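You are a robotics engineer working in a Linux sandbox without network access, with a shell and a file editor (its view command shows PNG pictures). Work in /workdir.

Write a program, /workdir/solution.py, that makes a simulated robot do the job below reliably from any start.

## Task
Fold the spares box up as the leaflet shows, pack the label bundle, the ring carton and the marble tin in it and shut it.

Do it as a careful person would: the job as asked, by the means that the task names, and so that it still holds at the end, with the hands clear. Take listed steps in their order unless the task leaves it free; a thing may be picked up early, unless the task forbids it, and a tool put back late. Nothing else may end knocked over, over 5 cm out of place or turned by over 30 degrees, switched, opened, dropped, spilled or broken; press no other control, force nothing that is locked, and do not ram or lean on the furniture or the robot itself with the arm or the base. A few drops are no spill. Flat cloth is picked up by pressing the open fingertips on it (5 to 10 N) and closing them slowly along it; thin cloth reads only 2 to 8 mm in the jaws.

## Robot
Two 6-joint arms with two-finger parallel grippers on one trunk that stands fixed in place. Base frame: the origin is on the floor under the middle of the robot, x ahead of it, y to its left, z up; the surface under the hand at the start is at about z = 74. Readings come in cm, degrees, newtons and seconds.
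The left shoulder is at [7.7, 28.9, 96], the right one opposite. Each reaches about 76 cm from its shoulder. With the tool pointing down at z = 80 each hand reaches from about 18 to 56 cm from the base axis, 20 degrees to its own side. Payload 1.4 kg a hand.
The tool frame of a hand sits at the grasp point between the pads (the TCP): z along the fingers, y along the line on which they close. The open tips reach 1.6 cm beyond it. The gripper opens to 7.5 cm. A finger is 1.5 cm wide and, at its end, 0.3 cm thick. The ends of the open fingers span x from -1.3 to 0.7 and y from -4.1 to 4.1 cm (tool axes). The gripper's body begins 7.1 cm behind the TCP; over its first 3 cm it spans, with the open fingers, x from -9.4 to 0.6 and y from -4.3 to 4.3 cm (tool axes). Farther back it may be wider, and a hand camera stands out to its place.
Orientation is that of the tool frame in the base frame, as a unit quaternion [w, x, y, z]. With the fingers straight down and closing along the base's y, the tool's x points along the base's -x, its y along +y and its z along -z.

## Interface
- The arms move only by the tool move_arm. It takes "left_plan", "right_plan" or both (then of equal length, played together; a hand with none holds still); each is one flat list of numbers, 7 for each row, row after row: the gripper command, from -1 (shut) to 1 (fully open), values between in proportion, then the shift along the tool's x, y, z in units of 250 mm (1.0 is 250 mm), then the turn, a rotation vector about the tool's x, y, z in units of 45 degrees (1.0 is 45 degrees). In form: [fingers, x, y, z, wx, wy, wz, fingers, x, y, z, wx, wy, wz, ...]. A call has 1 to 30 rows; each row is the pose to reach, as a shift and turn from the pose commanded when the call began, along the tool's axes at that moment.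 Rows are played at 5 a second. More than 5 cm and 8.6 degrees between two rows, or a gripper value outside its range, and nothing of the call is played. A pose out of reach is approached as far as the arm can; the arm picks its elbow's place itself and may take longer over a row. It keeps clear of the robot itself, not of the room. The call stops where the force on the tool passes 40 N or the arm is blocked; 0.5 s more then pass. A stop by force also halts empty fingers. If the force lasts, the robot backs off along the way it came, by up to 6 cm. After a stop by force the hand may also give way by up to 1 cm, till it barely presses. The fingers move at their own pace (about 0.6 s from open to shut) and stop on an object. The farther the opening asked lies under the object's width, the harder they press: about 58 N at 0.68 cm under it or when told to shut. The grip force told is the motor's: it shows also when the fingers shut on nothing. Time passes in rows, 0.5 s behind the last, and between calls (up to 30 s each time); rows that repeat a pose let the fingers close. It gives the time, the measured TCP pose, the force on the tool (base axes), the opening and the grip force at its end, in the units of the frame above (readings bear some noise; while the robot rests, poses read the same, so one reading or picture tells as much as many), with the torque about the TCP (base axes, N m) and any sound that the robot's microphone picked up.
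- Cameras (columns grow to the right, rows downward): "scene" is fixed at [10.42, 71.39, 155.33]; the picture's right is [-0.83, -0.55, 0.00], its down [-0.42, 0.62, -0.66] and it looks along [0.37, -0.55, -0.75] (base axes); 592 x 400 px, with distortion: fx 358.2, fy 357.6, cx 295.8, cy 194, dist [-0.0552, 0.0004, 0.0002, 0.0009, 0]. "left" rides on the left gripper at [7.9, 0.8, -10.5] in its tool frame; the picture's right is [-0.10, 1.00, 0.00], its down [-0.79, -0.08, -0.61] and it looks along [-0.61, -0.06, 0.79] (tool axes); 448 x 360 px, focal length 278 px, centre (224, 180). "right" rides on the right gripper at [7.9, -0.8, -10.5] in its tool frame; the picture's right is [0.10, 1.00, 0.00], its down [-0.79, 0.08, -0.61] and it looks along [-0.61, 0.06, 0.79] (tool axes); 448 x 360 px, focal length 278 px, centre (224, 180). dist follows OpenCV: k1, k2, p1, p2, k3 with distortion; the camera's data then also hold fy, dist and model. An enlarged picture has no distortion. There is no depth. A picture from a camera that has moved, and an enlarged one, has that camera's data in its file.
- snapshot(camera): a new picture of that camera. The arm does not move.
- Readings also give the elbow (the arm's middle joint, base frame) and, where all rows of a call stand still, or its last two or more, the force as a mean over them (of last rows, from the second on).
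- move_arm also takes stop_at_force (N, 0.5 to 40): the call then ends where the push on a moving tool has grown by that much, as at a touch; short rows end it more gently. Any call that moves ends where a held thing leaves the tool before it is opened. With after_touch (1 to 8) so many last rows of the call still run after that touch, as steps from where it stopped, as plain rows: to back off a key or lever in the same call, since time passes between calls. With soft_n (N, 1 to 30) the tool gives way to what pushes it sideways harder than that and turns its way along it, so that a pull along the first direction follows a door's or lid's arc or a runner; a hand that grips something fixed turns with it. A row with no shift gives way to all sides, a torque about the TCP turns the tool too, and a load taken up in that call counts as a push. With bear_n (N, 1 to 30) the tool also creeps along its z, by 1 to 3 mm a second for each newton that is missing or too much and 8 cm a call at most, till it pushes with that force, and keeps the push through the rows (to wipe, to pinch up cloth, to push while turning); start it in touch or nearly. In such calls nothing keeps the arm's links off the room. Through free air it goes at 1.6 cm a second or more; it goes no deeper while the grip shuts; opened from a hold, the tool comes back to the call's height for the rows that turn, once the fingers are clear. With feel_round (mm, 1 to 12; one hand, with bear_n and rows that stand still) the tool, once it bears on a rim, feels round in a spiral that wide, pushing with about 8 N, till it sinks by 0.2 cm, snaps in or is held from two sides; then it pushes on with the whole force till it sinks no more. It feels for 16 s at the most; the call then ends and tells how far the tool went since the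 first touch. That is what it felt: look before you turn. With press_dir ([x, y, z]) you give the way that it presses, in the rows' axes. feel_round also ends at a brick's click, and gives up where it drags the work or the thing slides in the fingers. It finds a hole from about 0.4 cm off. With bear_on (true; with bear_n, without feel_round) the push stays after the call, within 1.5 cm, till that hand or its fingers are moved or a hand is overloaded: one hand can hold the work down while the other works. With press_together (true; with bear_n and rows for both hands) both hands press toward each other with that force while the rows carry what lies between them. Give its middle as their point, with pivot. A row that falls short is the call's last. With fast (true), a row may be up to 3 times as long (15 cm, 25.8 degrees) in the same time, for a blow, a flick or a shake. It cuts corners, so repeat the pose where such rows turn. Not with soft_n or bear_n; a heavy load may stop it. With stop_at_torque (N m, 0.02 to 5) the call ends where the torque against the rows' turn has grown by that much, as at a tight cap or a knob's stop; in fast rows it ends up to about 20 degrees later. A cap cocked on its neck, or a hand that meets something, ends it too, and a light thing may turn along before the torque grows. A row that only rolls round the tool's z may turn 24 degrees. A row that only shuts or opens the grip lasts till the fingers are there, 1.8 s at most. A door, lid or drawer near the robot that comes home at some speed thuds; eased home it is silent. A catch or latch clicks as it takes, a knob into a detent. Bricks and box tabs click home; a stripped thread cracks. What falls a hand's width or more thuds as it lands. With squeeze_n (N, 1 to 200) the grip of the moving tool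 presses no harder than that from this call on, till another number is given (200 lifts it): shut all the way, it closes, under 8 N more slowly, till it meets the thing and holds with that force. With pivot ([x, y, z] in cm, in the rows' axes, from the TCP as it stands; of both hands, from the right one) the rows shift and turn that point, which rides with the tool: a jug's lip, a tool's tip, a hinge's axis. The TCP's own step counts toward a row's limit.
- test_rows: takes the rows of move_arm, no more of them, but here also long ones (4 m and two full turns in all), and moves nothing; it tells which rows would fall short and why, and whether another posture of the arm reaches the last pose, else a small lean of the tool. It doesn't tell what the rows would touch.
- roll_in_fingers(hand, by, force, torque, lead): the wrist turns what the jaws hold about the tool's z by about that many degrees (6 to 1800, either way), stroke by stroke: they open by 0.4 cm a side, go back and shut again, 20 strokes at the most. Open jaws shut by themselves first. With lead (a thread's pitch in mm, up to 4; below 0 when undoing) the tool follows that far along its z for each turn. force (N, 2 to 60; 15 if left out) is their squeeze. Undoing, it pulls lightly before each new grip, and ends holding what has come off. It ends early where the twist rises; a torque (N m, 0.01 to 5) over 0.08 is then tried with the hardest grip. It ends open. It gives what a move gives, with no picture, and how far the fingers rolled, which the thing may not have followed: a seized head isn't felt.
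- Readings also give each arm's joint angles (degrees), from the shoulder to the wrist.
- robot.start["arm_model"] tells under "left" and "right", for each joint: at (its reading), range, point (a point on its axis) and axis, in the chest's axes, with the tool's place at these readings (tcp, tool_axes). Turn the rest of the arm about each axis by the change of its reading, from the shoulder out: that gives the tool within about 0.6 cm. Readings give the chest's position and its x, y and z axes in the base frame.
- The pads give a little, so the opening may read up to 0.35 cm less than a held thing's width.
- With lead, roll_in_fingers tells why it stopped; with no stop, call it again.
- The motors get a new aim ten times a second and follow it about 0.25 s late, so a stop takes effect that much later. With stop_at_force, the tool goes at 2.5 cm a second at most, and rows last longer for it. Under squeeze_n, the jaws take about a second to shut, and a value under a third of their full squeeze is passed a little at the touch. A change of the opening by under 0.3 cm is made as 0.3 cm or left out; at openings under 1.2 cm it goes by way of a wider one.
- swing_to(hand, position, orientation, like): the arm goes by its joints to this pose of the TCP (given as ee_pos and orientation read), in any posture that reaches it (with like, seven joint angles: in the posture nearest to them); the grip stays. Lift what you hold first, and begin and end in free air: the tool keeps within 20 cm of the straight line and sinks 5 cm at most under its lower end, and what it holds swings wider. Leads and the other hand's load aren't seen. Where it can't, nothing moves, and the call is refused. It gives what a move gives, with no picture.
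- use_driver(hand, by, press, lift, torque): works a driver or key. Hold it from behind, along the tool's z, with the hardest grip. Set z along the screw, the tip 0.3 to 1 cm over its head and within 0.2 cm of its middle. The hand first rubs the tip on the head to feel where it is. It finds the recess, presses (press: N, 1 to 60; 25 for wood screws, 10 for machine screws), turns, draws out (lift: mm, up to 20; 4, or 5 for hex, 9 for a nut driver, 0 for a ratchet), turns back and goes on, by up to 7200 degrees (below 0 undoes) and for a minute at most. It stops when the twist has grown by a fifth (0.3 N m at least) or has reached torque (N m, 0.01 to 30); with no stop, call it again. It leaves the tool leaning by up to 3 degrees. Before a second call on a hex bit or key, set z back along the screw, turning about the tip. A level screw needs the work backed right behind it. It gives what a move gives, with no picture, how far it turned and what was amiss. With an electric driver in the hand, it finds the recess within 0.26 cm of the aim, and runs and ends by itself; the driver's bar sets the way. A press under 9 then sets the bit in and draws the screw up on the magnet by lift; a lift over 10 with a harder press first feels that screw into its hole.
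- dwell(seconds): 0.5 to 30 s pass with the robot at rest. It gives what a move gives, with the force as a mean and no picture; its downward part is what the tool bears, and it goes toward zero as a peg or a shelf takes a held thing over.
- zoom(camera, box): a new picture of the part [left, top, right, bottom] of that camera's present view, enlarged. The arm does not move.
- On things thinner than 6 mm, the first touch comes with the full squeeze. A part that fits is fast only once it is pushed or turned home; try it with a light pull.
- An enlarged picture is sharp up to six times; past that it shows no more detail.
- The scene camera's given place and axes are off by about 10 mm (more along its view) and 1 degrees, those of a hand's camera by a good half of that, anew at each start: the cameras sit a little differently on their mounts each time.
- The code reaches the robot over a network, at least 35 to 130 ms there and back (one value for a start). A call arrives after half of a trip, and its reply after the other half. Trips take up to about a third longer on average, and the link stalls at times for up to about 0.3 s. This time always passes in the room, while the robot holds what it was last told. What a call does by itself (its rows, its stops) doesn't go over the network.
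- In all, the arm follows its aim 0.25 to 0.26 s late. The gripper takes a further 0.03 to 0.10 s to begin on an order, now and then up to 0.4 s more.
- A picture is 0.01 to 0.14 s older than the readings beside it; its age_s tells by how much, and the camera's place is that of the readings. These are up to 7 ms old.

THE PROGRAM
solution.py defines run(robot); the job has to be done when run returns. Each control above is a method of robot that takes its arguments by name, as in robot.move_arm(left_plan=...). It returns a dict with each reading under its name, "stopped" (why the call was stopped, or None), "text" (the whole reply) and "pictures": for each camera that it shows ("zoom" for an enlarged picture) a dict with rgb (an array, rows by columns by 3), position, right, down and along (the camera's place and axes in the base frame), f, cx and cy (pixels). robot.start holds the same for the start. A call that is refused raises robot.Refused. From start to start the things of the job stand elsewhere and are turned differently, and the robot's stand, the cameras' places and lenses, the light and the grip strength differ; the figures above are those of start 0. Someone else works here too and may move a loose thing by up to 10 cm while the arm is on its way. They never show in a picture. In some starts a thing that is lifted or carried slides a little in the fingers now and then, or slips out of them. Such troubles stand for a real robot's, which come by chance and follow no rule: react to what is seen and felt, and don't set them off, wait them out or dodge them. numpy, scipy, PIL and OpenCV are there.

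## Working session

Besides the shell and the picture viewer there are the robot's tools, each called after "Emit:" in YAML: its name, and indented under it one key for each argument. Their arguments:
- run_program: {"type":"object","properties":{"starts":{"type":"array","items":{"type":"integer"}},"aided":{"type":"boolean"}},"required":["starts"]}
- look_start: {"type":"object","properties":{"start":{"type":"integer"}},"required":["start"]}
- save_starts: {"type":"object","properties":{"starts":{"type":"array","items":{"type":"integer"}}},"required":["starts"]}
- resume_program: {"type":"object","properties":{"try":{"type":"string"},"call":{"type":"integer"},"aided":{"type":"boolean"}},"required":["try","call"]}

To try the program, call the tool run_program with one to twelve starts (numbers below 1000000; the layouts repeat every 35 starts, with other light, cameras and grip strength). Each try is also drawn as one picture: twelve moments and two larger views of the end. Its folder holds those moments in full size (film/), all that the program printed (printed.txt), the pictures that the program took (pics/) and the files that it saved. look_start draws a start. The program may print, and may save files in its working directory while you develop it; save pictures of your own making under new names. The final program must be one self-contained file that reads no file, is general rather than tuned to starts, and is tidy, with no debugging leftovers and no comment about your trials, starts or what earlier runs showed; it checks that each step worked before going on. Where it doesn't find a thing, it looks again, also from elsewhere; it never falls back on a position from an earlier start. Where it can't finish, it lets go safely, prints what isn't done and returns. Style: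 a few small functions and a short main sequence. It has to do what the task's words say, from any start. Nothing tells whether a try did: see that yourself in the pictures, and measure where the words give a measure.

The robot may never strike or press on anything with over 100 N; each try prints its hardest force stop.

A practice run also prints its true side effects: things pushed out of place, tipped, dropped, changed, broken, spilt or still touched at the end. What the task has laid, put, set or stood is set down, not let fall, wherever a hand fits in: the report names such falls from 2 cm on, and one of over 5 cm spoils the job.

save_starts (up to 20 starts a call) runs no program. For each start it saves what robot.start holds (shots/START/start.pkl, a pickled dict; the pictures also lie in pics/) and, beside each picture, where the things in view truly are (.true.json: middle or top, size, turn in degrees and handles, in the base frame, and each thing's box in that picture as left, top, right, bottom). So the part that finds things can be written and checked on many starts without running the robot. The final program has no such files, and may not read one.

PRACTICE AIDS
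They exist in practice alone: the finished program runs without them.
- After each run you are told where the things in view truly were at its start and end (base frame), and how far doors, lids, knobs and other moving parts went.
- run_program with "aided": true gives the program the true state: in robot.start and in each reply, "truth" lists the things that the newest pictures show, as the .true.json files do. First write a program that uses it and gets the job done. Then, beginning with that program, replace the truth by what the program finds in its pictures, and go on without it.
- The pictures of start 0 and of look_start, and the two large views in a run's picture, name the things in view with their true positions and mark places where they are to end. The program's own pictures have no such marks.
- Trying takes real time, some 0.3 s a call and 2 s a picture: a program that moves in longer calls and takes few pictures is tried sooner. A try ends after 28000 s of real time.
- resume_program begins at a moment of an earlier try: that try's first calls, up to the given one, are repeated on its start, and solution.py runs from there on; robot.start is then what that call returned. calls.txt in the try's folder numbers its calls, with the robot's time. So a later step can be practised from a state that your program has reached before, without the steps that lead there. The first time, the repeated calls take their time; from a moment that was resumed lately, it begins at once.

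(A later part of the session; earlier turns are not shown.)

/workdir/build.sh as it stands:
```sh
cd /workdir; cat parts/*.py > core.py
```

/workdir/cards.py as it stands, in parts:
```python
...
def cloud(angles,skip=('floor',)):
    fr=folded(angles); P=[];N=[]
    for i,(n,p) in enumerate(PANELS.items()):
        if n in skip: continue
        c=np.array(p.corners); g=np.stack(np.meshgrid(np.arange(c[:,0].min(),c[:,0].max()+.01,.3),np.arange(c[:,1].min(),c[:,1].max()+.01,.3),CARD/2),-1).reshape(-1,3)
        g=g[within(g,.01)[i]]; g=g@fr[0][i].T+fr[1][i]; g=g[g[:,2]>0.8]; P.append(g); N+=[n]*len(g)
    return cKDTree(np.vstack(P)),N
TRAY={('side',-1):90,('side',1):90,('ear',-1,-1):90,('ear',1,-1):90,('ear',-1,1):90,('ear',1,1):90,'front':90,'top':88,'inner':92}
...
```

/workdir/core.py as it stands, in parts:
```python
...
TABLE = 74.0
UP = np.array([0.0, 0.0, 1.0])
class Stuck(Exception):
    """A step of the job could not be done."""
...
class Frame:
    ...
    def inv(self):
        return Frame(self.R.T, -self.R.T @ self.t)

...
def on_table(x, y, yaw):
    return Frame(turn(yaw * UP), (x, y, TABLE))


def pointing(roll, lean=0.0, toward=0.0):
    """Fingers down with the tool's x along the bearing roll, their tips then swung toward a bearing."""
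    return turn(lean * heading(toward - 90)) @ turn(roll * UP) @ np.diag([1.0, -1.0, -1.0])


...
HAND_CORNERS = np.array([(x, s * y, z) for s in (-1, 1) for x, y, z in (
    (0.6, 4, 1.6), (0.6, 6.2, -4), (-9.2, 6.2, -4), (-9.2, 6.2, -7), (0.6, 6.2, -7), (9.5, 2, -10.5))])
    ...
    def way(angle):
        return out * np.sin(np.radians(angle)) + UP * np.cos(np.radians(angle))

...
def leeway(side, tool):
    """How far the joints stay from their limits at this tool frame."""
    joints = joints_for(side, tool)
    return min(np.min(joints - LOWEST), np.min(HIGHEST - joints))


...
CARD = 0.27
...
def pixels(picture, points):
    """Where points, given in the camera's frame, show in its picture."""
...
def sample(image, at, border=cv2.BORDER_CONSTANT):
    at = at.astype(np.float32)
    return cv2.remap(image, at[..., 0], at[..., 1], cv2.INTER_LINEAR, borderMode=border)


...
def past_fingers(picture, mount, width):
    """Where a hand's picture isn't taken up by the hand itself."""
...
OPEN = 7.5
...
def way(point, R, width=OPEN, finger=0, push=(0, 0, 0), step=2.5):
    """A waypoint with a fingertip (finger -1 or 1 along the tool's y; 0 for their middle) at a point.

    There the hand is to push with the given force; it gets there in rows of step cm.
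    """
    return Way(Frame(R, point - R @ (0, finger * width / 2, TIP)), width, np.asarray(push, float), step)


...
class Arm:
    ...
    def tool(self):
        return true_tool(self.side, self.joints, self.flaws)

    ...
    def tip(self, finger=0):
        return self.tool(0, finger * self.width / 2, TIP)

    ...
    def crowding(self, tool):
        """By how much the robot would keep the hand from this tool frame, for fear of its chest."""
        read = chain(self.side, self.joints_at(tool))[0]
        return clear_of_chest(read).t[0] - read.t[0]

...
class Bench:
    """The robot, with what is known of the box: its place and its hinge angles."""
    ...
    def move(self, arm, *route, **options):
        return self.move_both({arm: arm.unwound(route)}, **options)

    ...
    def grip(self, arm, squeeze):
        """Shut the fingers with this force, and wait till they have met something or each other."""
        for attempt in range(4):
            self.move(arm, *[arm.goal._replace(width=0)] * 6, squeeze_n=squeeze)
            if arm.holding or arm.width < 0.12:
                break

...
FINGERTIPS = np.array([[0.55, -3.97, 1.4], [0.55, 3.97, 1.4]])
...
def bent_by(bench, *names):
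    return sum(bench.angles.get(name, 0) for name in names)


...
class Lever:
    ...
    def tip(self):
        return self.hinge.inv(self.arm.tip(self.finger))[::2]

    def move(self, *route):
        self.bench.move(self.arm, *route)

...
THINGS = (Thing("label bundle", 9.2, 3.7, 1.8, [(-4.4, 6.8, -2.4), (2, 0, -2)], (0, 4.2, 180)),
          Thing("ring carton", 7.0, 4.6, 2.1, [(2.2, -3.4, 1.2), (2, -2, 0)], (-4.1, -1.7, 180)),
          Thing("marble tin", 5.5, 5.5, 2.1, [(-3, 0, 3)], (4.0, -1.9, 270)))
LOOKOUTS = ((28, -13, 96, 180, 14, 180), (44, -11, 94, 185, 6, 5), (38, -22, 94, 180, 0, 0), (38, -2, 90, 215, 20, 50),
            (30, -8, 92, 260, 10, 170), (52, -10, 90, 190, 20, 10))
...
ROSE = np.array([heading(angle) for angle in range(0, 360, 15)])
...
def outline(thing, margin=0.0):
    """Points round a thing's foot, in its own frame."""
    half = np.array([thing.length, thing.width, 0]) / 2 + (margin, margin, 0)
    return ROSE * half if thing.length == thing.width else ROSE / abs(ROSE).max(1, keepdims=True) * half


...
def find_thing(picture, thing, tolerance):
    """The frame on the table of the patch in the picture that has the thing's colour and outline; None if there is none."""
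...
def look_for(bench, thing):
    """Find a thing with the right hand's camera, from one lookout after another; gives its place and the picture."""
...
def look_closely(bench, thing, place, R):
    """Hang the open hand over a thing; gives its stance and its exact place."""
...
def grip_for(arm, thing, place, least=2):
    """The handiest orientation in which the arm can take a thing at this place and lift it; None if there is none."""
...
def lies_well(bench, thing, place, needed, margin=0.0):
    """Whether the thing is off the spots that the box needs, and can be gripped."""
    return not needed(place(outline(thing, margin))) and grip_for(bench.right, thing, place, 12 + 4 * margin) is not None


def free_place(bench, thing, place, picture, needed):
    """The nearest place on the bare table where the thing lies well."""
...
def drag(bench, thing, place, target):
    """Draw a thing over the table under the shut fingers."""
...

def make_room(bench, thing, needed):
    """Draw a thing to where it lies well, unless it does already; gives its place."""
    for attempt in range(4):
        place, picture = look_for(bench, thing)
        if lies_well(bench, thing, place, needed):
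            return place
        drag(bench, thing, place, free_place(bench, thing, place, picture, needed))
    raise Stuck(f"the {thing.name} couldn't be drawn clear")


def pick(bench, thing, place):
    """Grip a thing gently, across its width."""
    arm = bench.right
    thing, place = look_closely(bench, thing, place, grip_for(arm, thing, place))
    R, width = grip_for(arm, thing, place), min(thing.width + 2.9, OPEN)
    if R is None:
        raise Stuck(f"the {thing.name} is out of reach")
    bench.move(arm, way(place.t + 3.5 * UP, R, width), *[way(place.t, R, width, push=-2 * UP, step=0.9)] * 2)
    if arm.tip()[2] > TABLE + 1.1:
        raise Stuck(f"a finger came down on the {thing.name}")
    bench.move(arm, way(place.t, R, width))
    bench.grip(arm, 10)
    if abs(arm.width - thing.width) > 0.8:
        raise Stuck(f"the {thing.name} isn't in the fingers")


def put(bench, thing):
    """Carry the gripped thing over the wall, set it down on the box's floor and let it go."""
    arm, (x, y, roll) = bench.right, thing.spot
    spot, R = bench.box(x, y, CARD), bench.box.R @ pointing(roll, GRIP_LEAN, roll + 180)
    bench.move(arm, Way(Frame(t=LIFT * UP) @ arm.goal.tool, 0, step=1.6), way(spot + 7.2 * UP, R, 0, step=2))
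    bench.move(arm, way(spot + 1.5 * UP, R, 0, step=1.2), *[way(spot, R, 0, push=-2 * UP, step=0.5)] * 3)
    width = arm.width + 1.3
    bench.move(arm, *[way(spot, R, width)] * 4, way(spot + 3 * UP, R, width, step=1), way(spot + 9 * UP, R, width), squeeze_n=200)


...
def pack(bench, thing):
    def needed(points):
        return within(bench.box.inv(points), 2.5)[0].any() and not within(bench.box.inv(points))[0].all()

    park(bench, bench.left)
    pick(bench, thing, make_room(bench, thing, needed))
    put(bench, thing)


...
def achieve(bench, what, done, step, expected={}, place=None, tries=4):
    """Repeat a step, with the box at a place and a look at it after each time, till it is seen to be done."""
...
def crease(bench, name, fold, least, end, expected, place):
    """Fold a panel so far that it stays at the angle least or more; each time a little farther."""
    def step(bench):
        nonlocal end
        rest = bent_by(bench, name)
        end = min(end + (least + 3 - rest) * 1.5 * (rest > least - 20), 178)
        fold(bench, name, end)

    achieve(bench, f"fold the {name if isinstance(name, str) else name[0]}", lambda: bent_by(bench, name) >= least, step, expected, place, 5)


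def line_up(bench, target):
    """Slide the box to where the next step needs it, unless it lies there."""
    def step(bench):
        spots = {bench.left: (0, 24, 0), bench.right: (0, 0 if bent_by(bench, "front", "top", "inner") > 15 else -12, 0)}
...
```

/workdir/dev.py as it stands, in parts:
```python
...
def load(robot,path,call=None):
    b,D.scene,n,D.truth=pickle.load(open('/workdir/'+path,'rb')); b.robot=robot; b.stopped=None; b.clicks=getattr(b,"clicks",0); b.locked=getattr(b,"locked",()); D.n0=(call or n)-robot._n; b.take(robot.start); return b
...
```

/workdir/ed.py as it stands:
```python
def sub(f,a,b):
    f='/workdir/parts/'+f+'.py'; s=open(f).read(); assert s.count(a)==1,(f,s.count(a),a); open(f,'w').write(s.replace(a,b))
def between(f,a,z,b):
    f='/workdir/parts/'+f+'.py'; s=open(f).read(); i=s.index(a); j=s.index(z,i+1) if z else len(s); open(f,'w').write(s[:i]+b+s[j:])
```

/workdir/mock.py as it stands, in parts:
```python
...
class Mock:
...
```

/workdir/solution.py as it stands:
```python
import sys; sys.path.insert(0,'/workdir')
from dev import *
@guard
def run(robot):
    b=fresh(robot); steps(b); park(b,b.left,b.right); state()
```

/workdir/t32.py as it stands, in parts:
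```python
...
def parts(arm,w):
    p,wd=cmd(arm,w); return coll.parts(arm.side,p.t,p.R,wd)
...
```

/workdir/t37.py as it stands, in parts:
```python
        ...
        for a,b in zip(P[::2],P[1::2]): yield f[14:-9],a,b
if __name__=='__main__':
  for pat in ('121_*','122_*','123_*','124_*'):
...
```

```bash
cd /workdir && python - <<'X'
from ed import *
sub('7_pack','(-4.1, -1.7, 180)','(4.1, -1.7, 180)')
sub('7_pack','(4.0, -1.9, 270)','(-4.0, -1.9, 270)')
X
sh build.sh; cat > t54.py <<'X'
from cards import *
np.set_printoptions(precision=1,suppress=True)
b=Bench(mock.Mock(17)); b.box=on_table(37.5,4,0)
tree,N=cloud({**TRAY,('wing',-1):95,('wing',1):95,'flap':55,'back':32})
for t in THINGS:
    x,y,roll=t.spot; R=pointing(roll,20,roll+180); o=[]
    for z in (0,3,7):
        w=t.width+1.3; T=way(b.box(x,y,CARD+z),R,w).tool; best=(9,)
        for k,v in coll.parts('right',T.t,T.R,w).items():
            v=b.box.inv(v); d,i=tree.query(v); j=d.argmin()
            if d[j]<best[0]: best=(round(float(d[j]),1),k,N[i[j]])
        o.append((best,round(leeway('right',T)),round(float(T(HAND_CORNERS)[:,0].min()),1)))
    print(t.name,o)
X
python t54.py; sed -n '/CK fold_ears/,/CK fold_front/p' runs/128_start17/log.txt | cut -c1-170 | grep -v "let_go" | sed -n '14,75p'; cat runs/128_start17/printed.txt | cut -c1-150
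```

```text
label bundle [((1.9, 'fp', ('ear', 1, 1)), 50, 24.4), ((3.0, 'fp', ('ear', 1, 1)), 45, 24.4), ((4.8, 'fp', ('ear', -1, 1)), 38, 24.4)]
ring carton [((0.5, 'fm', 'top'), 56, 28.5), ((1.6, 'fm', 'top'), 51, 28.5), ((2.8, 'fm', 'top'), 44, 28.5)]
marble tin [((0.7, 'fp', ('side', -1)), 66, 27.3), ((1.9, 'fp', ('side', -1)), 61, 27.3), ((3.0, 'fp', ('side', -1)), 53, 27.3)]
wait 
197 crease_wa r -1.7,-10.4,6.6 e0.3,0.3,-0.4 F2,-1,-6 w0.2 iw=-1 wt=41 fw=60
198 crease_wa r -2.3,-12.6,5.3 e-0.3,-0.1,-0.1 F2,5,-1 w7.5 [38.2,15.2 -2] iw=0 wt=50 fw=27
202 survey m833 38.0,14.9,-2.3 front=27(-4) top=50(+7)
204 come_in l -3.3,1.4,0.1 e-0.8,-0.1,-0.2 F-2,5,22 w0.0 [38.1,15.1 -2] 
205 come_in r -2.4,-11.0,1.8 e-0.4,-0.5,-0.4 F-2,-3,2 w7.5 
206 stand_wal r -1.9,-6.7,6.8 e0.1,-0.3,-0.2 F1,-3,-1 w7.5 [38.2,15.1 -2] fw=76 lfe=86
207 stand_wal r -1.9,-5.9,7.1 e0.1,-0.1,-0.2 F1,-4,1 w7.5 fw=91 lfe=102 rfe=100
208 stand_wal r -2.0,-6.1,6.9 e-0.0,0.1,0.2 F1,-4,2 w6.2 fw=94 lfe=106 ls=77 rfe=110
209 roll r -1.9,-6.1,5.2 e0.1,-0.1,0.0 F-2,-4,6 w5.3 wt=67 iw=7 lfe=113 ls=82 rfe=113 rs=82
210 roll r -1.9,-6.2,5.1 e0.1,-0.2,0.6 F-2,-7,10 w5.0 wt=69 iw=11 fw=92 lfe=114 ls=84 rfe=114 rs=83
211 roll r -1.9,-6.2,5.0 e0.1,-0.1,-0.3 F3,1,2 w5.3 wt=74 iw=6 fw=90 lfe=109 rfe=110
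212 roll r -1.9,-6.2,4.7 e0.1,-0.1,0.9 F-3,-7,14 w4.8 iw=15 fw=91 lfe=111 ls=87 rfe=112 rs=87
213 roll r -1.9,-6.2,4.3 e0.1,0.0,1.4 F-3,-8,16 w4.4 wt=81 iw=16 ls=90 rfe=112 rs=90
214 roll r -1.9,-6.5,4.1 e0.1,0.2,1.8 F-2,-6,15 w3.6 wt=66 iw=46 lfe=108 ls=92 rfe=108 rs=92
NOTE broken off
218 survey m630 38.2,14.8,-2.3 front=52(-4) top=57(+13) inner=22(-9)
220 come_in l -3.2,1.7,0.1 e-0.7,0.2,-0.2 F-2,5,22 w0.0 rs=83
221 come_in r -2.2,-9.1,3.8 e-0.2,-0.5,-0.6 F-3,-3,1 w7.5 
222 stand_wal r -2.3,-6.0,7.4 e-0.3,0.3,0.3 F1,-3,0 w7.5 wt=56 fw=86 lfe=91 ls=82 rfe=91
223 stand_wal r -2.3,-5.8,7.5 e-0.3,0.0,0.2 F1,-4,4 w7.5 wt=53 fw=91 lfe=98 rfe=98
224 stand_wal r -2.3,-6.2,7.0 e-0.3,0.0,0.2 F-1,-5,2 w6.1 lfe=103 rfe=104
225 roll r -2.2,-5.8,5.7 e-0.2,0.2,0.6 F-3,-8,4 w5.3 
226 roll r -2.2,-5.8,5.0 e-0.2,0.1,0.5 F-2,-6,5 w5.0 iw=34
227 roll r -2.2,-5.9,5.6 e-0.2,0.2,0.3 F3,-2,1 w5.4 wt=57 iw=22 lfe=98 rfe=98
228 roll r -2.1,-6.1,4.2 e-0.1,-0.0,0.4 F-2,-5,10 w4.8 wt=52 iw=50 lfe=97 ls=84 rfe=97
229 roll r -2.5,-7.0,1.1 e-0.5,-0.7,-1.8 F-3,-2,4 w4.2 fw=89 iw=49 wt=97 lfe=90 ls=90 rfe=90 rs=90
230 roll r -2.4,-6.9,1.3 e-0.4,-0.2,-0.9 F-2,-2,5 w3.1 [38.2,15.0 -2] iw=54
231 roll r -2.4,-7.4,1.2 e-0.4,0.1,-0.5 F-4,-5,2 w2.2 iw=66 wt=95
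232 seat_tabs r -2.2,-6.9,0.2 e-0.2,-0.1,0.0 F-3,-4,4 w2.9 iw=61 wt=96
233 seat_tabs r -2.1,-7.9,0.4 e-0.1,-0.4,-0.2 F2,3,-2 w0.8 fw=90 iw=110 wt=70 ls=88 rs=88
234 seat_tabs r -2.2,-7.9,0.3 e-0.2,-0.4,-0.3 F-3,-10,1 w0.9 iw=107 wt=73
235 seat_tabs r -2.2,-7.9,0.3 e-0.2,-0.4,-0.3 F-0,-5,1 w1.0 
236 seat_tabs r -2.0,-7.8,0.5 e-0.0,0.1,-0.3 F4,5,-1 w7.5 iw=102 wt=77
237 seat_tabs r -2.0,-8.2,10.8 e-0.0,-0.3,-0.2 F-1,-0,-2 w7.5 
241 survey m599 38.2,14.5,-2.3 front=90(-1) top=78(+2) inner=101(-8)
243 come_in l -0.1,-7.4,6.2 e-0.1,-0.0,-0.3 F-1,-0,1 w5.0 
SOUND heard: click, click
244 press_rim l -0.4,-7.4,5.1 e-0.4,0.0,-0.6 F-2,-1,23 w5.0 wt=90 iw=89 rs=89
245 press_rim l -0.3,-7.4,5.2 e-0.3,-0.0,-0.5 F-2,1,22 w5.0 
249 survey m661 38.4,14.5,-2.3 front=90(-0) top=90(-6) inner=89(+3)
251 come_in l -0.2,-7.2,6.1 e-0.2,0.2,-0.4 F0,0,2 w5.0 
252 press_rim l -0.5,-7.3,5.1 e-0.5,0.1,-0.6 F0,0,24 w5.0 
253 press_rim l -0.3,-7.4,5.2 e-0.3,0.0,-0.5 F-0,-0,21 w5.0 
257 survey m616 38.4,14.3,-2.3 e++=94(-10)
CK fold_front 257
A step was broken off: stopped in row 13 (right hand): the held thing left the tool; the commanded pose is now the measured one
A step was broken off: stopped in row 7 (right hand): the held thing left the tool; the commanded pose is now the measured one
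A step was broken off: the inner wall has caught on something
A step was broken off: stopped in row 9 (right hand): the force on the tool passed its limit at 40 N (the readings are from after the stop); the comma
A step was broken off: stopped in row 9 (right hand): the force on the tool passed its limit at 40 N (the readings are from after the stop); the comma
A step was broken off: stopped in row 9 (right hand): the force on the tool passed its limit at 40 N (the readings are from after the stop); the comma
```

```bash
cd /workdir && grep -B4 -A6 "limit at 40" runs/128_start17/log.txt | cut -c1-150 | head -24; echo ....; grep -B5 -A4 "STUCK\|broken" runs/128_start18/log.txt | cut -c1-150 | head -70; cat runs/128_start18/printed.txt | cut -c1-150
```

```text
387 look_for r -8.9,-17.5,21.7 e0.6,-0.0,-0.3 F3,1,2 w7.5 
  find ring  26.9,-28.8,58.3 true 27.7,-28.0,75.0,-120.0,0.0
389 look_clos r -12.0,-35.9,10.3 e-0.7,-0.2,-0.2 F2,0,1 w7.5 
  find ring  27.0,-28.7,62.6 true 27.7,-28.0,75.0,-120.0,0.0
STUCK stopped in row 9 (right hand): the force on the tool passed its limit at 40 N (the readings are from after the stop); the commanded pose is now 
392 lift_clea r -11.1,-33.3,12.1 e-0.0,-0.0,0.1 F-0,-1,-1 w7.5 
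393 lift_clea l -8.9,34.6,16.7 e-0.4,-0.0,-0.1 F1,-0,0 w7.5 
396 let_go l -9.2,34.6,16.6 e-0.3,0.0,-0.1 F-1,-0,2 w7.5 r -6.8,-33.3,11.8 e-0.1,-0.1,-0.2 F-2,-1,-1 w7.5 
NOTE broken off
399 survey m479 38.1,4.1,-2.0 back=31(-33) e++=93(-9) lid=-0(+41) w-=98(-10)
400 is_packed r -2.9,-2.0,10.4 e0.1,0.0,-0.6 F-4,-5,-0 w7.5 
--
403 look_for r -8.8,-17.2,21.8 e0.7,0.2,-0.2 F3,1,2 w7.5 
  find ring  27.0,-28.8,58.0 true 27.7,-28.0,75.0,-120.0,0.0
405 look_clos r -11.6,-35.8,10.6 e-0.3,-0.2,0.1 F2,-1,1 w7.5 
  find ring  27.0,-28.8,61.4 true 27.7,-28.0,75.0,-120.0,0.0
STUCK stopped in row 9 (right hand): the force on the tool passed its limit at 40 N (the readings are from after the stop); the commanded pose is now 
408 lift_clea l -8.6,34.6,16.9 e-0.2,0.1,-0.1 F0,0,-0 w7.5 
409 lift_clea r -10.8,-33.3,12.0 e0.2,-0.0,-0.0 F1,-0,-1 w7.5 
412 let_go l -9.1,34.6,16.7 e-0.4,-0.0,-0.1 F-0,-0,1 w7.5 r -6.7,-33.3,11.8 e-0.0,-0.1,-0.2 F-3,0,1 w7.5 
NOTE broken off
415 survey m467 38.1,4.1,-2.0 back=31(-33) e++=93(-9) lid=-0(+41) w-=98(-10)
416 is_packed r -2.9,-2.0,10.7 e0.1,-0.0,-0.3 F-2,-4,-0 w7.5 
--
....
  find label 51.1,-12.9,99.5 true 51.1,-12.2,74.9,104.0,0.0
395 look_clos r 14.1,-19.6,10.1 e-0.1,-0.1,-0.4 F-5,-2,-0 w7.5 
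  find label 51.4,-13.2,103.9 true 51.1,-12.2,74.9,104.0,0.0
397 pick r 13.4,-17.1,1.7 e-0.5,-0.1,1.7 F-2,-1,13 w6.6 
398 let_go l -8.9,34.5,16.4 e-0.3,-0.0,-0.3 F-0,-0,1 w7.5 r 6.0,-17.3,12.0 e-0.4,-0.0,0.0 F5,1,0 w6.6 
NOTE broken off
401 survey m409 37.8,3.7,-2.0 w-=97(+8) flap=53(+8)
402 is_packed r -3.0,-2.1,10.6 e0.0,-0.1,-0.4 F-2,-5,-1 w7.5 
  find label 51.2,-12.9,109.0 true 51.1,-12.2,74.9,104.0,0.0
  find label None true 51.1,-12.2,74.9,104.0,0.0
--
  find label 51.2,-13.0,101.4 true 51.1,-12.2,74.9,104.0,0.0
407 look_clos r 14.4,-19.0,10.1 e-0.1,-0.2,-0.4 F-5,-2,-0 w7.5 
  find label 51.4,-13.2,104.0 true 51.1,-12.2,74.9,104.0,0.0
409 pick r 13.6,-16.4,1.7 e-0.6,0.0,1.7 F-2,-1,12 w6.6 
410 let_go l -8.7,35.0,16.6 e-0.3,0.0,-0.1 F-0,-0,1 w7.5 r 6.3,-16.7,11.9 e-0.3,-0.0,-0.1 F4,1,0 w6.6 
NOTE broken off
413 survey m446 37.8,3.7,-2.0 flap=53(+8)
414 is_packed r -3.1,-2.1,10.6 e-0.1,-0.1,-0.4 F-4,-4,-1 w7.5 
  find label 51.2,-12.8,108.1 true 51.1,-12.2,74.9,104.0,0.0
  find label None true 51.1,-12.2,74.9,104.0,0.0
--
  find marbl None true 31.9,-15.0,75.0,-10.0,0.0
466 look_for r -9.2,-17.0,22.2 e0.1,0.2,0.2 F3,1,1 w7.5 
  find marbl 32.0,-15.8,-0.0 true 31.9,-15.0,75.0,-10.0,0.0
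468 look_clos r -5.4,-22.8,10.5 e-0.4,-0.2,0.0 F3,1,-1 w7.5 
  find marbl 32.1,-16.0,-0.0 true 31.9,-15.0,75.0,-10.0,0.0
STUCK stopped in row 8 (right hand): the force on the tool passed its limit at 40 N (the readings are from after the stop); the commanded pose is now 
471 lift_clea r -5.8,-20.4,12.0 e0.1,0.1,0.0 F0,-0,-2 w7.5 
472 lift_clea l -8.6,34.8,16.6 e-0.3,-0.1,-0.1 F-0,-1,1 w7.5 
475 let_go l -8.9,34.6,16.4 e-0.3,-0.1,-0.2 F0,-0,0 w7.5 r -6.2,-20.6,12.0 e-0.1,-0.1,-0.0 F1,-0,-1 w7.5 
NOTE broken off
478 survey m490 37.8,3.8,-1.0
479 is_packed r -3.0,-2.2,10.6 e0.0,-0.2,-0.4 F-3,-4,-1 w7.5 
  find marbl None true 31.9,-15.0,75.0,-10.0,0.0
482 look_for r -9.3,-16.7,22.2 e0.3,0.3,0.2 F2,2,2 w7.5 
A step was broken off: a finger came down on the label bundle
A step was broken off: a finger came down on the label bundle
A step was broken off: stopped in row 8 (right hand): the force on the tool passed its limit at 40 N (the readings are from after the stop); the comma
```

```bash
cd /workdir && grep "^off" runs/128_start{17,18,7,13,6,16}/log.txt; cat > t55.py <<'X'
import pickle,numpy as np,sys,cv2
from core import *
ims=[]
for run,n,k in (('128_start17',390,1),('128_start18',396,0),('128_start18',469,2)):
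    P=pickle.load(open(f'runs/{run}/pics.pkl','rb')); p=min((p for p in P if p['cam']=='right'),key=lambda p:abs(p['n']-n))
    q=dict(p['pic'],camera=p['camera']); tool,w=p['hands']['right']; q['clear']=past_fingers(q,tool.inv@p['camera'],w); t=THINGS[k]
    f=find_thing(q,t,.55); im=cv2.resize(np.ascontiguousarray(q['rgb'][...,::-1]).astype(np.uint8),None,fx=1.3,fy=1.3)
    for z in (0,t.height):
        for u,v in pixels(q,q['camera'].inv(f(outline(t)+z*UP)))*1.3: cv2.circle(im,(int(u),int(v)),1,(0,0,255),-1)
    for u,v in pixels(q,q['camera'].inv(tool(FINGERTIPS)))*1.3: cv2.circle(im,(int(u),int(v)),2,(0,255,0),-1)
    b=pickle.load(open(f'runs/{run}/ck_fold_lid.pkl','rb'))[0]; print(run,b.right.flaws.round(1))
    ims.append(im)
cv2.imwrite('my/a.png',np.hstack(ims))
X
python t55.py; for s in 17 18 7 13 6 16; do echo == $s; grep -A2 "^[0-9]* pick" runs/128_start$s/log.txt | grep "pick\|grip" | cut -c1-70 | awk '{printf "%s %s %s %s | ", $2,$5,$6,$7} END {print ""}'; done
```

```text
runs/128_start17/log.txt:off -0.1,-0.5,0.0 -1.690251908963921
runs/128_start18/log.txt:off 0.5,-0.8,0.0 -0.30753179495239946
runs/128_start7/log.txt:off 0.1,-0.2,0.0 0.1413564668515308
runs/128_start13/log.txt:off 1.4,0.8,0.0 0.8266150270666842
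runs/128_start6/log.txt:off 0.3,0.1,0.0 1.0267843162707426
runs/128_start16/log.txt:off -0.7,-1.2,0.0 0.36835472922552626
128_start17 [-0.7  0.4  0.9 -1.3  0.7 -3.1 -0.4 -0.   0.3 -0.1 -0.1  0.1 -0.6 -0.3
  0.3 -0.9]
128_start18 [ 0.2 -0.2  0.4  0.4 -1.  -2.4  0.8 -0.2 -0.2  0.3 -0.2 -0.1  0.6 -0.5
 -0.1 -0.6]
128_start18 [ 0.2 -0.2  0.4  0.4 -1.  -2.4  0.8 -0.2 -0.2  0.3 -0.2 -0.1  0.6 -0.5
 -0.1 -0.6]
== 17
pick e-0.9,-0.5,-0.1 F-3,-2,10 w6.5 | pick e-0.8,-0.4,-0.0 F-6,-3,4 w6.5 | grip e-0.6,-0.4,0.0 F-4,-3,6 w4.4 | grip e-0.6,-0.3,0.0 F-3,-2,5 w3.7 | pick e-1.2,-0.0,0.2 F-3,1,13 w7.5 | pick e-1.1,-0.1,0.2 F-6,-1,13 w7.5 | grip e-0.1,-0.1,0.1 F-4,-0,5 w5.0 | grip e-0.1,-0.1,0.1 F-1,-1,6 w4.5 | pick e-0.7,-0.8,0.1 F-3,-2,13 w7.5 | pick e-0.7,-0.7,0.2 F-4,-4,8 w7.5 | grip e-0.1,-0.2,0.1 F-3,-4,6 w5.4 | 
== 18
pick e-0.5,-0.1,1.7 F-2,-1,13 w6.6 | pick e-0.6,0.0,1.7 F-2,-1,12 w6.6 | pick e-0.8,-0.1,-0.2 F-2,-1,7 w6.6 | pick e-0.4,0.0,-0.1 F-5,-2,2 w6.6 | grip e0.1,-0.1,-0.1 F-3,-1,0 w4.2 | grip e0.1,-0.0,0.0 F3,1,-1 w3.7 | pick e-0.8,0.0,-0.2 F-1,-1,7 w7.5 | pick e-0.3,0.1,-0.1 F-4,-1,1 w7.5 | grip e-0.0,-0.0,-0.2 F-3,-0,1 w5.1 | grip e-0.1,-0.0,-0.2 F-5,-1,1 w4.5 | pick e-0.8,-0.5,0.1 F-2,-1,12 w7.5 | pick e-0.8,-0.4,0.1 F-5,-3,6 w7.5 | grip e-0.0,0.0,0.0 F-3,-2,4 w5.4 | 
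== 7
pick e-0.7,-0.1,-0.2 F-1,-1,8 w6.6 | pick e-0.6,-0.2,-0.1 F-3,0,4 w6.6 | grip e0.2,-0.1,-0.1 F-4,-0,1 w4.2 | grip e-0.2,-0.1,-0.0 F-2,-1,1 w3.7 | pick e-0.9,-0.3,-0.0 F-2,-1,11 w7.5 | pick e-0.9,-0.3,0.0 F-3,-2,5 w7.5 | grip e0.4,0.2,-0.0 F-1,-1,1 w5.1 | grip e-0.2,0.0,-0.0 F0,1,0 w1.8 | pick e-1.0,0.0,-0.0 F-1,-1,10 w7.5 | pick e-0.9,-0.0,0.0 F-5,-1,6 w7.5 | grip e-0.2,-0.1,-0.1 F-3,-1,3 w5.1 | grip e-0.1,0.0,-0.0 F-2,-1,1 w4.5 | pick e-1.0,-0.6,0.1 F-3,-2,15 w7.5 | pick e-0.9,-0.5,0.1 F-6,-3,13 w7.5 | grip e0.0,-0.2,0.1 F-3,-3,7 w5.4 | 
== 13
pick e-0.9,0.2,-0.3 F-2,0,6 w6.5 | pick e0.3,0.1,0.4 F-3,-0,0 w6.6 | grip e0.0,0.0,-0.1 F0,-0,2 w4.2 | grip e-0.0,-0.0,-0.1 F-1,1,2 w3.7 | pick e-1.2,-0.2,-0.2 F-3,-0,9 w7.4 | pick e-1.1,-0.2,-0.1 F-6,-0,4 w7.4 | grip e0.2,0.0,0.0 F-2,-1,2 w4.7 | grip e0.2,0.0,0.0 F-1,0,0 w4.5 | pick e-0.7,-0.4,-0.0 F-2,-2,12 w7.5 | pick e-0.7,-0.4,0.0 F-2,-1,12 w7.5 | grip e-0.1,-0.1,-0.1 F0,-0,4 w5.4 | 
== 6
pick e-0.8,-0.3,-0.2 F-0,-0,7 w6.6 | pick e-0.8,-0.2,-0.1 F-5,-1,4 w6.6 | grip e0.2,-0.0,-0.1 F-4,-1,1 w4.2 | grip e0.2,0.1,0.0 F3,1,0 w3.7 | pick e-0.9,-0.1,-0.2 F-2,0,11 w7.5 | pick e-0.8,-0.1,-0.1 F-3,2,8 w7.5 | grip e-0.4,-0.2,-0.1 F-1,-0,4 w5.1 | grip e-0.3,-0.1,-0.1 F-1,-1,4 w4.5 | pick e-0.8,-0.0,0.0 F-3,-2,11 w7.5 | pick e-0.7,-0.0,0.1 F-4,-2,7 w7.5 | grip e0.4,0.1,0.0 F-2,-0,3 w5.4 | 
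== 16
pick e-0.9,-0.2,-0.3 F-3,-0,6 w6.6 | pick e-0.8,-0.2,-0.2 F-8,-2,2 w6.6 | grip e0.3,-0.1,-0.1 F-7,-2,2 w4.2 | grip e-0.0,-0.0,-0.0 F-3,-1,-0 w3.7 | pick e-0.8,-0.3,-0.1 F-4,-0,11 w7.5 | pick e-0.7,-0.3,-0.1 F-5,-2,7 w7.5 | grip e-0.5,-0.3,-0.0 F-4,-2,4 w5.2 | grip e-0.4,-0.2,-0.0 F-4,-1,4 w4.5 | pick e-0.7,-0.6,0.1 F-4,-2,12 w7.5 | pick e-0.7,-0.5,0.2 F-4,-3,10 w7.5 | grip e-0.2,-0.2,0.1 F-3,-2,6 w5.4 | 
```

View /workdir/my/a.png

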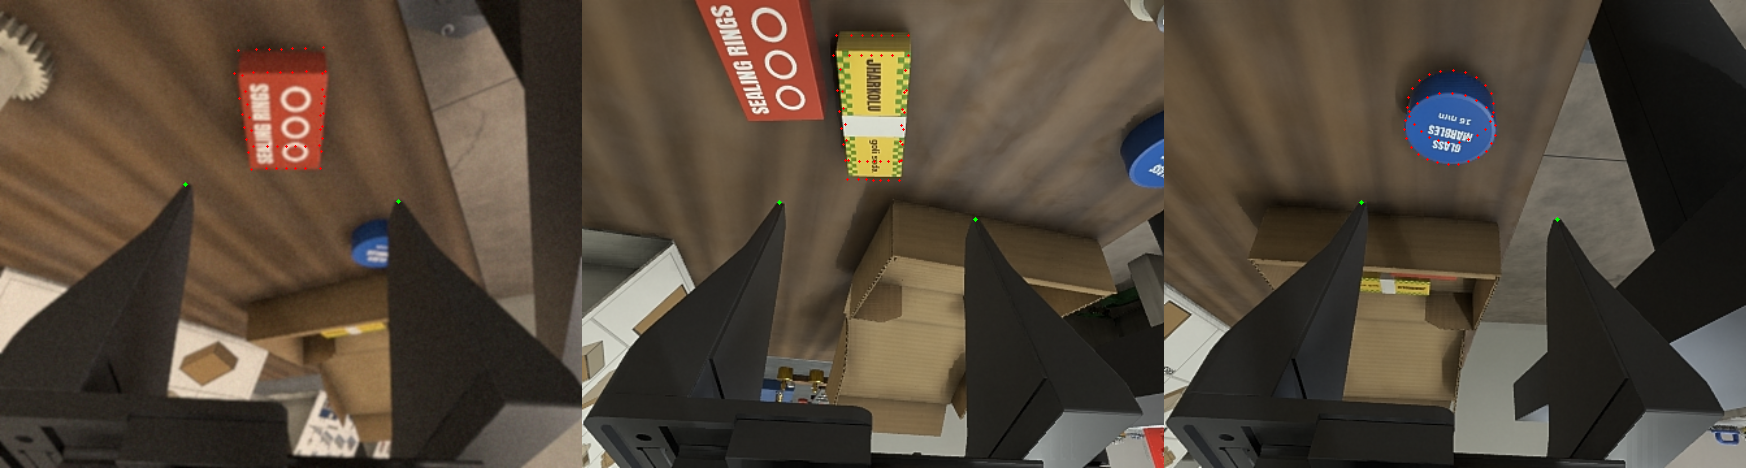

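```bash
cd /workdir && python - <<'X'
from ed import *
between('7_pack','def make_room','def put(','''def make_room(bench, thing, needed):
    """Draw a thing to where it lies well, unless it does already; gives its place and the picture of it."""
    for attempt in range(4):
        place, picture = look_for(bench, thing)
        if lies_well(bench, thing, place, needed):
            return place, picture
        drag(bench, thing, place, free_place(bench, thing, place, picture, needed))
    raise Stuck(f"the {thing.name} couldn't be drawn clear")


def pick(bench, thing, place):
    """Grip a thing gently, across its width; tells whether the fingers got down on both sides of it."""
    arm = bench.right
    thing, place = look_closely(bench, thing, place, grip_for(arm, thing, place))
    R, width = grip_for(arm, thing, place), min(thing.width + 2.9, OPEN)
    if R is None:
        return False
    above = way(place.t + (thing.height + 3.5) * UP, R, width)
    bench.move(arm, above, way(place.t + (thing.height + 1.2) * UP, R, width, step=0.9))
    aim = place.t + (place.t - arm.tip()) * (1, 1, 0)
    for height, highest in ((thing.height - 1.1, thing.height - 0.6), (0.1, 1.1)):
        bench.move(arm, *[way(aim + height * UP, R, width, push=-1.5 * UP, step=0.9)] * 2)
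        if arm.tip()[2] > TABLE + highest:
            bench.move(arm, above)
            return False
    bench.move(arm, way(place.t, R, width))
    bench.grip(arm, 10)
    if abs(arm.width - thing.width) > 0.8:
        raise Stuck(f"the {thing.name} isn't in the fingers")
    return True


''')
sub('7_pack','''    pick(bench, thing, make_room(bench, thing, needed))
    put(bench, thing)
''','''    place, picture = make_room(bench, thing, needed)
    if pick(bench, thing, place):
        put(bench, thing)
    else:
        drag(bench, thing, place, free_place(bench, thing, place, picture, needed))
''')
sub('8_job','''    achieve(bench, f"fold the {name if isinstance(name, str) else name[0]}", lambda: bent_by(bench, name) >= least, step, expected, place, 5)
''','''    try:
        achieve(bench, f"fold the {name if isinstance(name, str) else name[0]}", lambda: bent_by(bench, name) >= least, step, expected, place, 5)
    except Stuck:
        if bent_by(bench, name) < 0.85 * least:
            raise
''')
X
sh build.sh; python -c "import core"; cat mock.py | head -40; grep -n "wasn't found" -r runs/128_start7/printed.txt; sed -n '1,40p' runs/128_start7/log.txt | grep -n "marbl\|NOTE\|target" | cut -c1-120
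```

```text
"""kinematic stand-in for the robot: checks reach, row sizes, hand-hand, hand-chest and hand-table clearance"""
import sys,pickle,json,os,glob,importlib.util,numpy as np
from scipy.spatial.transform import Rotation as Rot
sys.path.insert(0,'/workdir')
from kin import *; import coll
class Refused(Exception): pass
class Mock:
    Refused=Refused
    def __init__(s,n,start=None):
        s.start=start or pickle.load(open(f'/workdir/shots/{n}/start.pkl','rb')); s.pics=pickle.load(open(f'/workdir/shots/{n}/start.pkl','rb'))['pictures']
        T={}
        for f in glob.glob(f'/workdir/shots/{n}/pics/*.true.json'):
            t=json.load(open(f)); T.update({x['name']:x for x in (t if isinstance(t,list) else t['things'])})
        s.start['truth']=list(T.values()); s._n=0; s.P={}; s.w={}
        for h in BASE:
            q=s.start[h+'_orientation']; s.P[h]=(np.array(s.start[h+'_ee_pos']),Rot.from_quat([*q[1:],q[0]]).as_matrix()); s.w[h]=s.start[h+'_gripper_width']
    def reply(s):
        r={k:v for k,v in s.start.items()}; r['text']=''; r['stopped']=None
        for h in BASE:
            q=Rot.from_matrix(s.P[h][1]).as_quat(); r[h+'_ee_pos']=list(s.P[h][0]); r[h+'_orientation']=[q[3],*q[:3]]; r[h+'_gripper_width']=s.w[h]
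        return r
    def move_arm(s,left_plan=None,right_plan=None,**kw):
        s._n+=1; pl={h:np.reshape(v,(-1,7)) for h,v in (('left',left_plan),('right',right_plan)) if v is not None}
        P0=dict(s.P); bad={}
        def note(k,v,*a):
            if k not in bad or v<bad[k][0]: bad[k]=(round(float(v),1),*a)
        n=len(next(iter(pl.values())))
        for i in range(n):
            for h,v in pl.items():
                p0,R0=P0[h]; p=p0+R0@v[i,1:4]*25; R=R0@Rot.from_rotvec(v[i,4:]*np.pi/4).as_matrix()
                if np.linalg.norm(p-s.P[h][0])>5.001 or np.degrees(Rot.from_matrix(s.P[h][1].T@R).magnitude())>8.6: note('STEP '+h,-1,i)
                s.P[h]=(p,R); s.w[h]=(v[i,0]+1)*3.75
                m=margin(h,p,R)
                if m<2: note('limit '+h,m,i,np.round(p,0),None if ik(h,p,R) is None else ik(h,p,R).round())
            if i%2 and i<n-1: continue
            A={h:coll.parts(h,*s.P[h],s.w[h]) for h in BASE}
            d=coll.dist(A['left'],A['right'],bool(os.environ.get('FF')))
            if d[0]<float(os.environ.get("GAP",1.2)): note('hands',d[0],i,*d[1:])
            for h in pl:
                for k,X in A[h].items():
1:A step was broken off: the marble tin wasn't found
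1:  find marbl None true 20.9,-23.7,75.0,-169.0,0.0
2:  find marbl None true 20.9,-23.7,75.0,-169.0,0.0
3:  find marbl None true 20.9,-23.7,75.0,-169.0,0.0
4:  find marbl None true 20.9,-23.7,75.0,-169.0,0.0
5:  find marbl None true 20.9,-23.7,75.0,-169.0,0.0
6:  find marbl None true 20.9,-23.7,75.0,-169.0,0.0
7:NOTE broken off
```

```bash
cd /workdir && grep -n "marbl\|target" runs/128_start7/log.txt | sed -n '7,30p' | cut -c1-120; cat > t56.py <<'X'
import pickle,numpy as np,sys,cv2
from core import *
P=pickle.load(open(f'runs/128_start7/pics.pkl','rb')); ims=[]
R=[p for p in P if p['cam']=='right'][8:14]
for p in R:
    q=dict(p['pic'],camera=p['camera']); tool,w=p['hands']['right']; q['clear']=past_fingers(q,tool.inv@p['camera'],w); t=THINGS[2]
    im=np.ascontiguousarray(q['rgb'][...,::-1]).astype(np.uint8); im=(im*(0.6+0.4*q['clear'][...,None])).astype(np.uint8)
    f=find_thing(q,t,5); print(p['n'],f and f.t,[bool(find_thing(q,t,x)) for x in (.7,.9,1.2)])
    for u,v in pixels(q,q['camera'].inv(on_table(20.9,-23.7,0)(outline(t)))): cv2.circle(im,(int(u),int(v)),1,(0,0,255),-1)
    ims.append(im)
cv2.imwrite('my/a.png',np.vstack([np.hstack(ims[:3]),np.hstack(ims[3:])]))
X
python t56.py
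```

```text
369:  find marbl None true 20.9,-23.7,75.0,-169.0,0.0
371:  find marbl 21.4,-24.0,15.0 true 20.9,-23.7,75.0,-169.0,0.0
372:  target 24.4,-23.0
374:  find marbl 20.7,-24.3,60.0 true 20.9,-23.7,75.0,-169.0,0.0
379:  find marbl 25.7,-22.1,120.0 true 25.7,-21.8,75.0,-167.0,0.0
381:  find marbl 25.9,-22.2,105.0 true 25.7,-21.8,75.0,-167.0,0.0
390:  find marbl 41.0,2.3,155.2 true 40.8,1.9,75.3,-170.0,0.0
22 [ 20.4677855  -23.74071478  74.        ] [False, True, True]
24 None [False, False, False]
26 None [False, False, False]
28 None [False, False, False]
30 None [False, False, False]
32 None [False, False, False]
```

View /workdir/my/a.png

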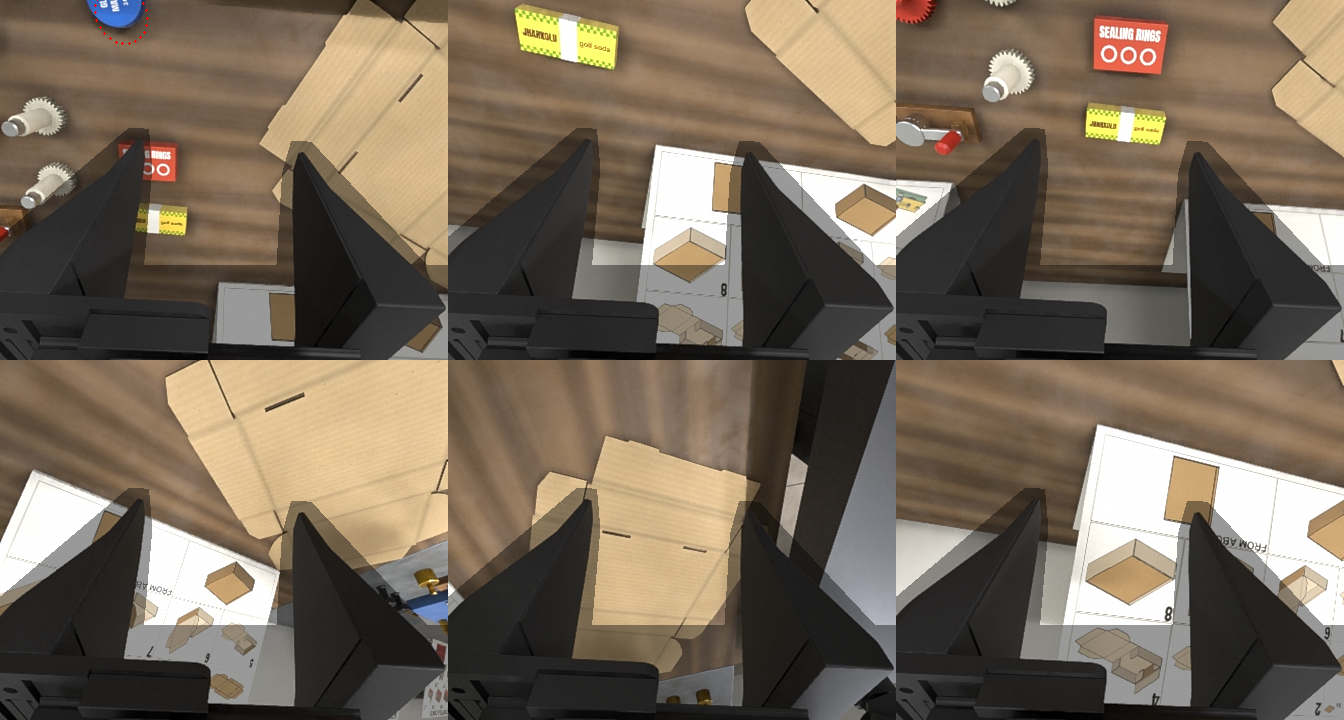

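```bash
cd /workdir && cat > t57.py <<'X'
import pickle,numpy as np,sys,cv2,itertools
from core import *
b=pickle.load(open('runs/128_start7/ck_fold_lid.pkl','rb'))[0]; a=b.right; pic=pickle.load(open('shots/7/start.pkl','rb'))['pictures']['right']
clear=past_fingers(pic,a.mount,7.5); clear[:4]=0; clear[:,:4]=0; clear[:,-4:]=0
X,Y=np.meshgrid(np.arange(18,76,2),np.arange(-34,10,2)); C=np.dstack([X,Y,X*0+75]).reshape(-1,3)
def cover(v):
    T=way(np.array(v[:3]),pointing(*v[3:])).tool; cam=T@a.mount
    P=cam.inv(C[:,None]+ROSE*4); at=pixels(pic,P)
    return ((sample(clear,at)>.9)&(P[...,2]>5)).all(1)&(np.linalg.norm(C-cam.t,axis=1)<52),leeway('right',T),a.crowding(T)
def show(L):
    n=sum(cover(v)[0].astype(int) for v in L).reshape(X.shape)
    for y,r in zip(Y[:,0],n): print('%4d'%y,''.join(map(str,r)).replace('0','.'))
    return n.ravel()
if __name__=='__main__':
  n=show(LOOKOUTS); L=list(LOOKOUTS); W=(C[:,1]>-31)&(C[:,1]<5)&(C[:,0]>19)&(C[:,0]<73)
  for k in range(3):
    best=[]
    for v in itertools.product((24,28,34,42,50),(-26,-18,-10,-2),(92,97),(160,180,200,230,260),(0,14,26),(180,130,0)):
        if v[4]==0 and v[5]!=0: continue
        c,l,cr=cover(v)
        if l>8 and cr<.1: best.append(((c*W*np.where(n==0,1,np.where(n==1,.15,0))).sum(),v,l))
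    s,v,l=max(best); print(s,v,l); L.append(v); n=n+cover(v)[0]
  show(L)
X
time python t57.py
```

```text
 -34 ......11111111.........111...
 -32 ...111111.111.......1111.....
 -30 ...11111..111....111111......
 -28 ...11111..1111..111111....111
 -26 ...1111...1111111111111222211
 -24 ...111....111112222112222211.
 -22 ...111....1111122211122222...
 -20 ...111....1111122211122221...
 -18 ...1111...1111122211122211...
 -16 ...111111122223211.1222211...
 -14 ...111111122222211111111.1...
 -12 ..111111122221221111222221111
 -10 ..111111122231222212222222222
  -8 .1222222233332232223333332222
  -6 11222221122223222223333333332
  -4 11222211.11123322232222222222
  -2 11222211...114432111111122222
   0 1122221.....23333.11111....12
   2 ..12221....112333111111......
   4 ..122221..111222321111.......
   6 ..122222.1112222232111.......
   8 ..122222111112222213111......
57.64999999999999 (28, -26, 97, 260, 14, 0) 21.93291058417465
39.64999999999999 (50, -18, 97, 180, 26, 0) 31.655070270911814
24.300000000000004 (34, -26, 97, 230, 0, 0) 10.378972658985347
 -34 ......11111111111111..1222111
 -32 ...111111.1121111111222211111
 -30 ...11111..1221111222223211111
 -28 ...11111.12222111122222221222
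 -26 .1122221223333222222222333322
 -24 11122222223333233332234333221
 -22 11122322223333233322244333111
 -20 11133322223333233322243332111
 -18 11233332223333222322243322111
 -16 11122333334433421112333322111
 -14 11122232234433331112222212111
 -12 11222222234432332111233332222
 -10 11222122233442333312233333333
  -8 12333233344453343334344443333
  -6 12333222233344333334444444443
  -4 12332222122234433343333333333
  -2 12332222111225543221222233333
   0 12332211111134444.11222111123
   2 .1232221111212343111222111111
   4 .123222211111222321112111111.
   6 ..232222.1112222232111.11111.
   8 ..122222111112222213111.111..
real	0m4.315s
user	0m4.349s
sys	0m0.104s
```

```bash
cd /workdir && python - <<'X'
from ed import *
between('7_pack','LOOKOUTS =','CELL =','''LOOKOUTS = ((28, -13, 96, 180, 14, 180), (44, -11, 94, 185, 6, 5), (50, -18, 97, 180, 26, 0), (38, -22, 94, 180, 0, 0),
            (28, -26, 97, 260, 14, 0), (34, -26, 97, 230, 0, 0), (30, -8, 92, 260, 10, 170), (38, -2, 90, 215, 20, 50),
            (52, -10, 90, 190, 20, 10))
''')
X
sh build.sh; cp -r parts tmp/parts_129; cp core.py solution.py
```

```text
(no output)
```

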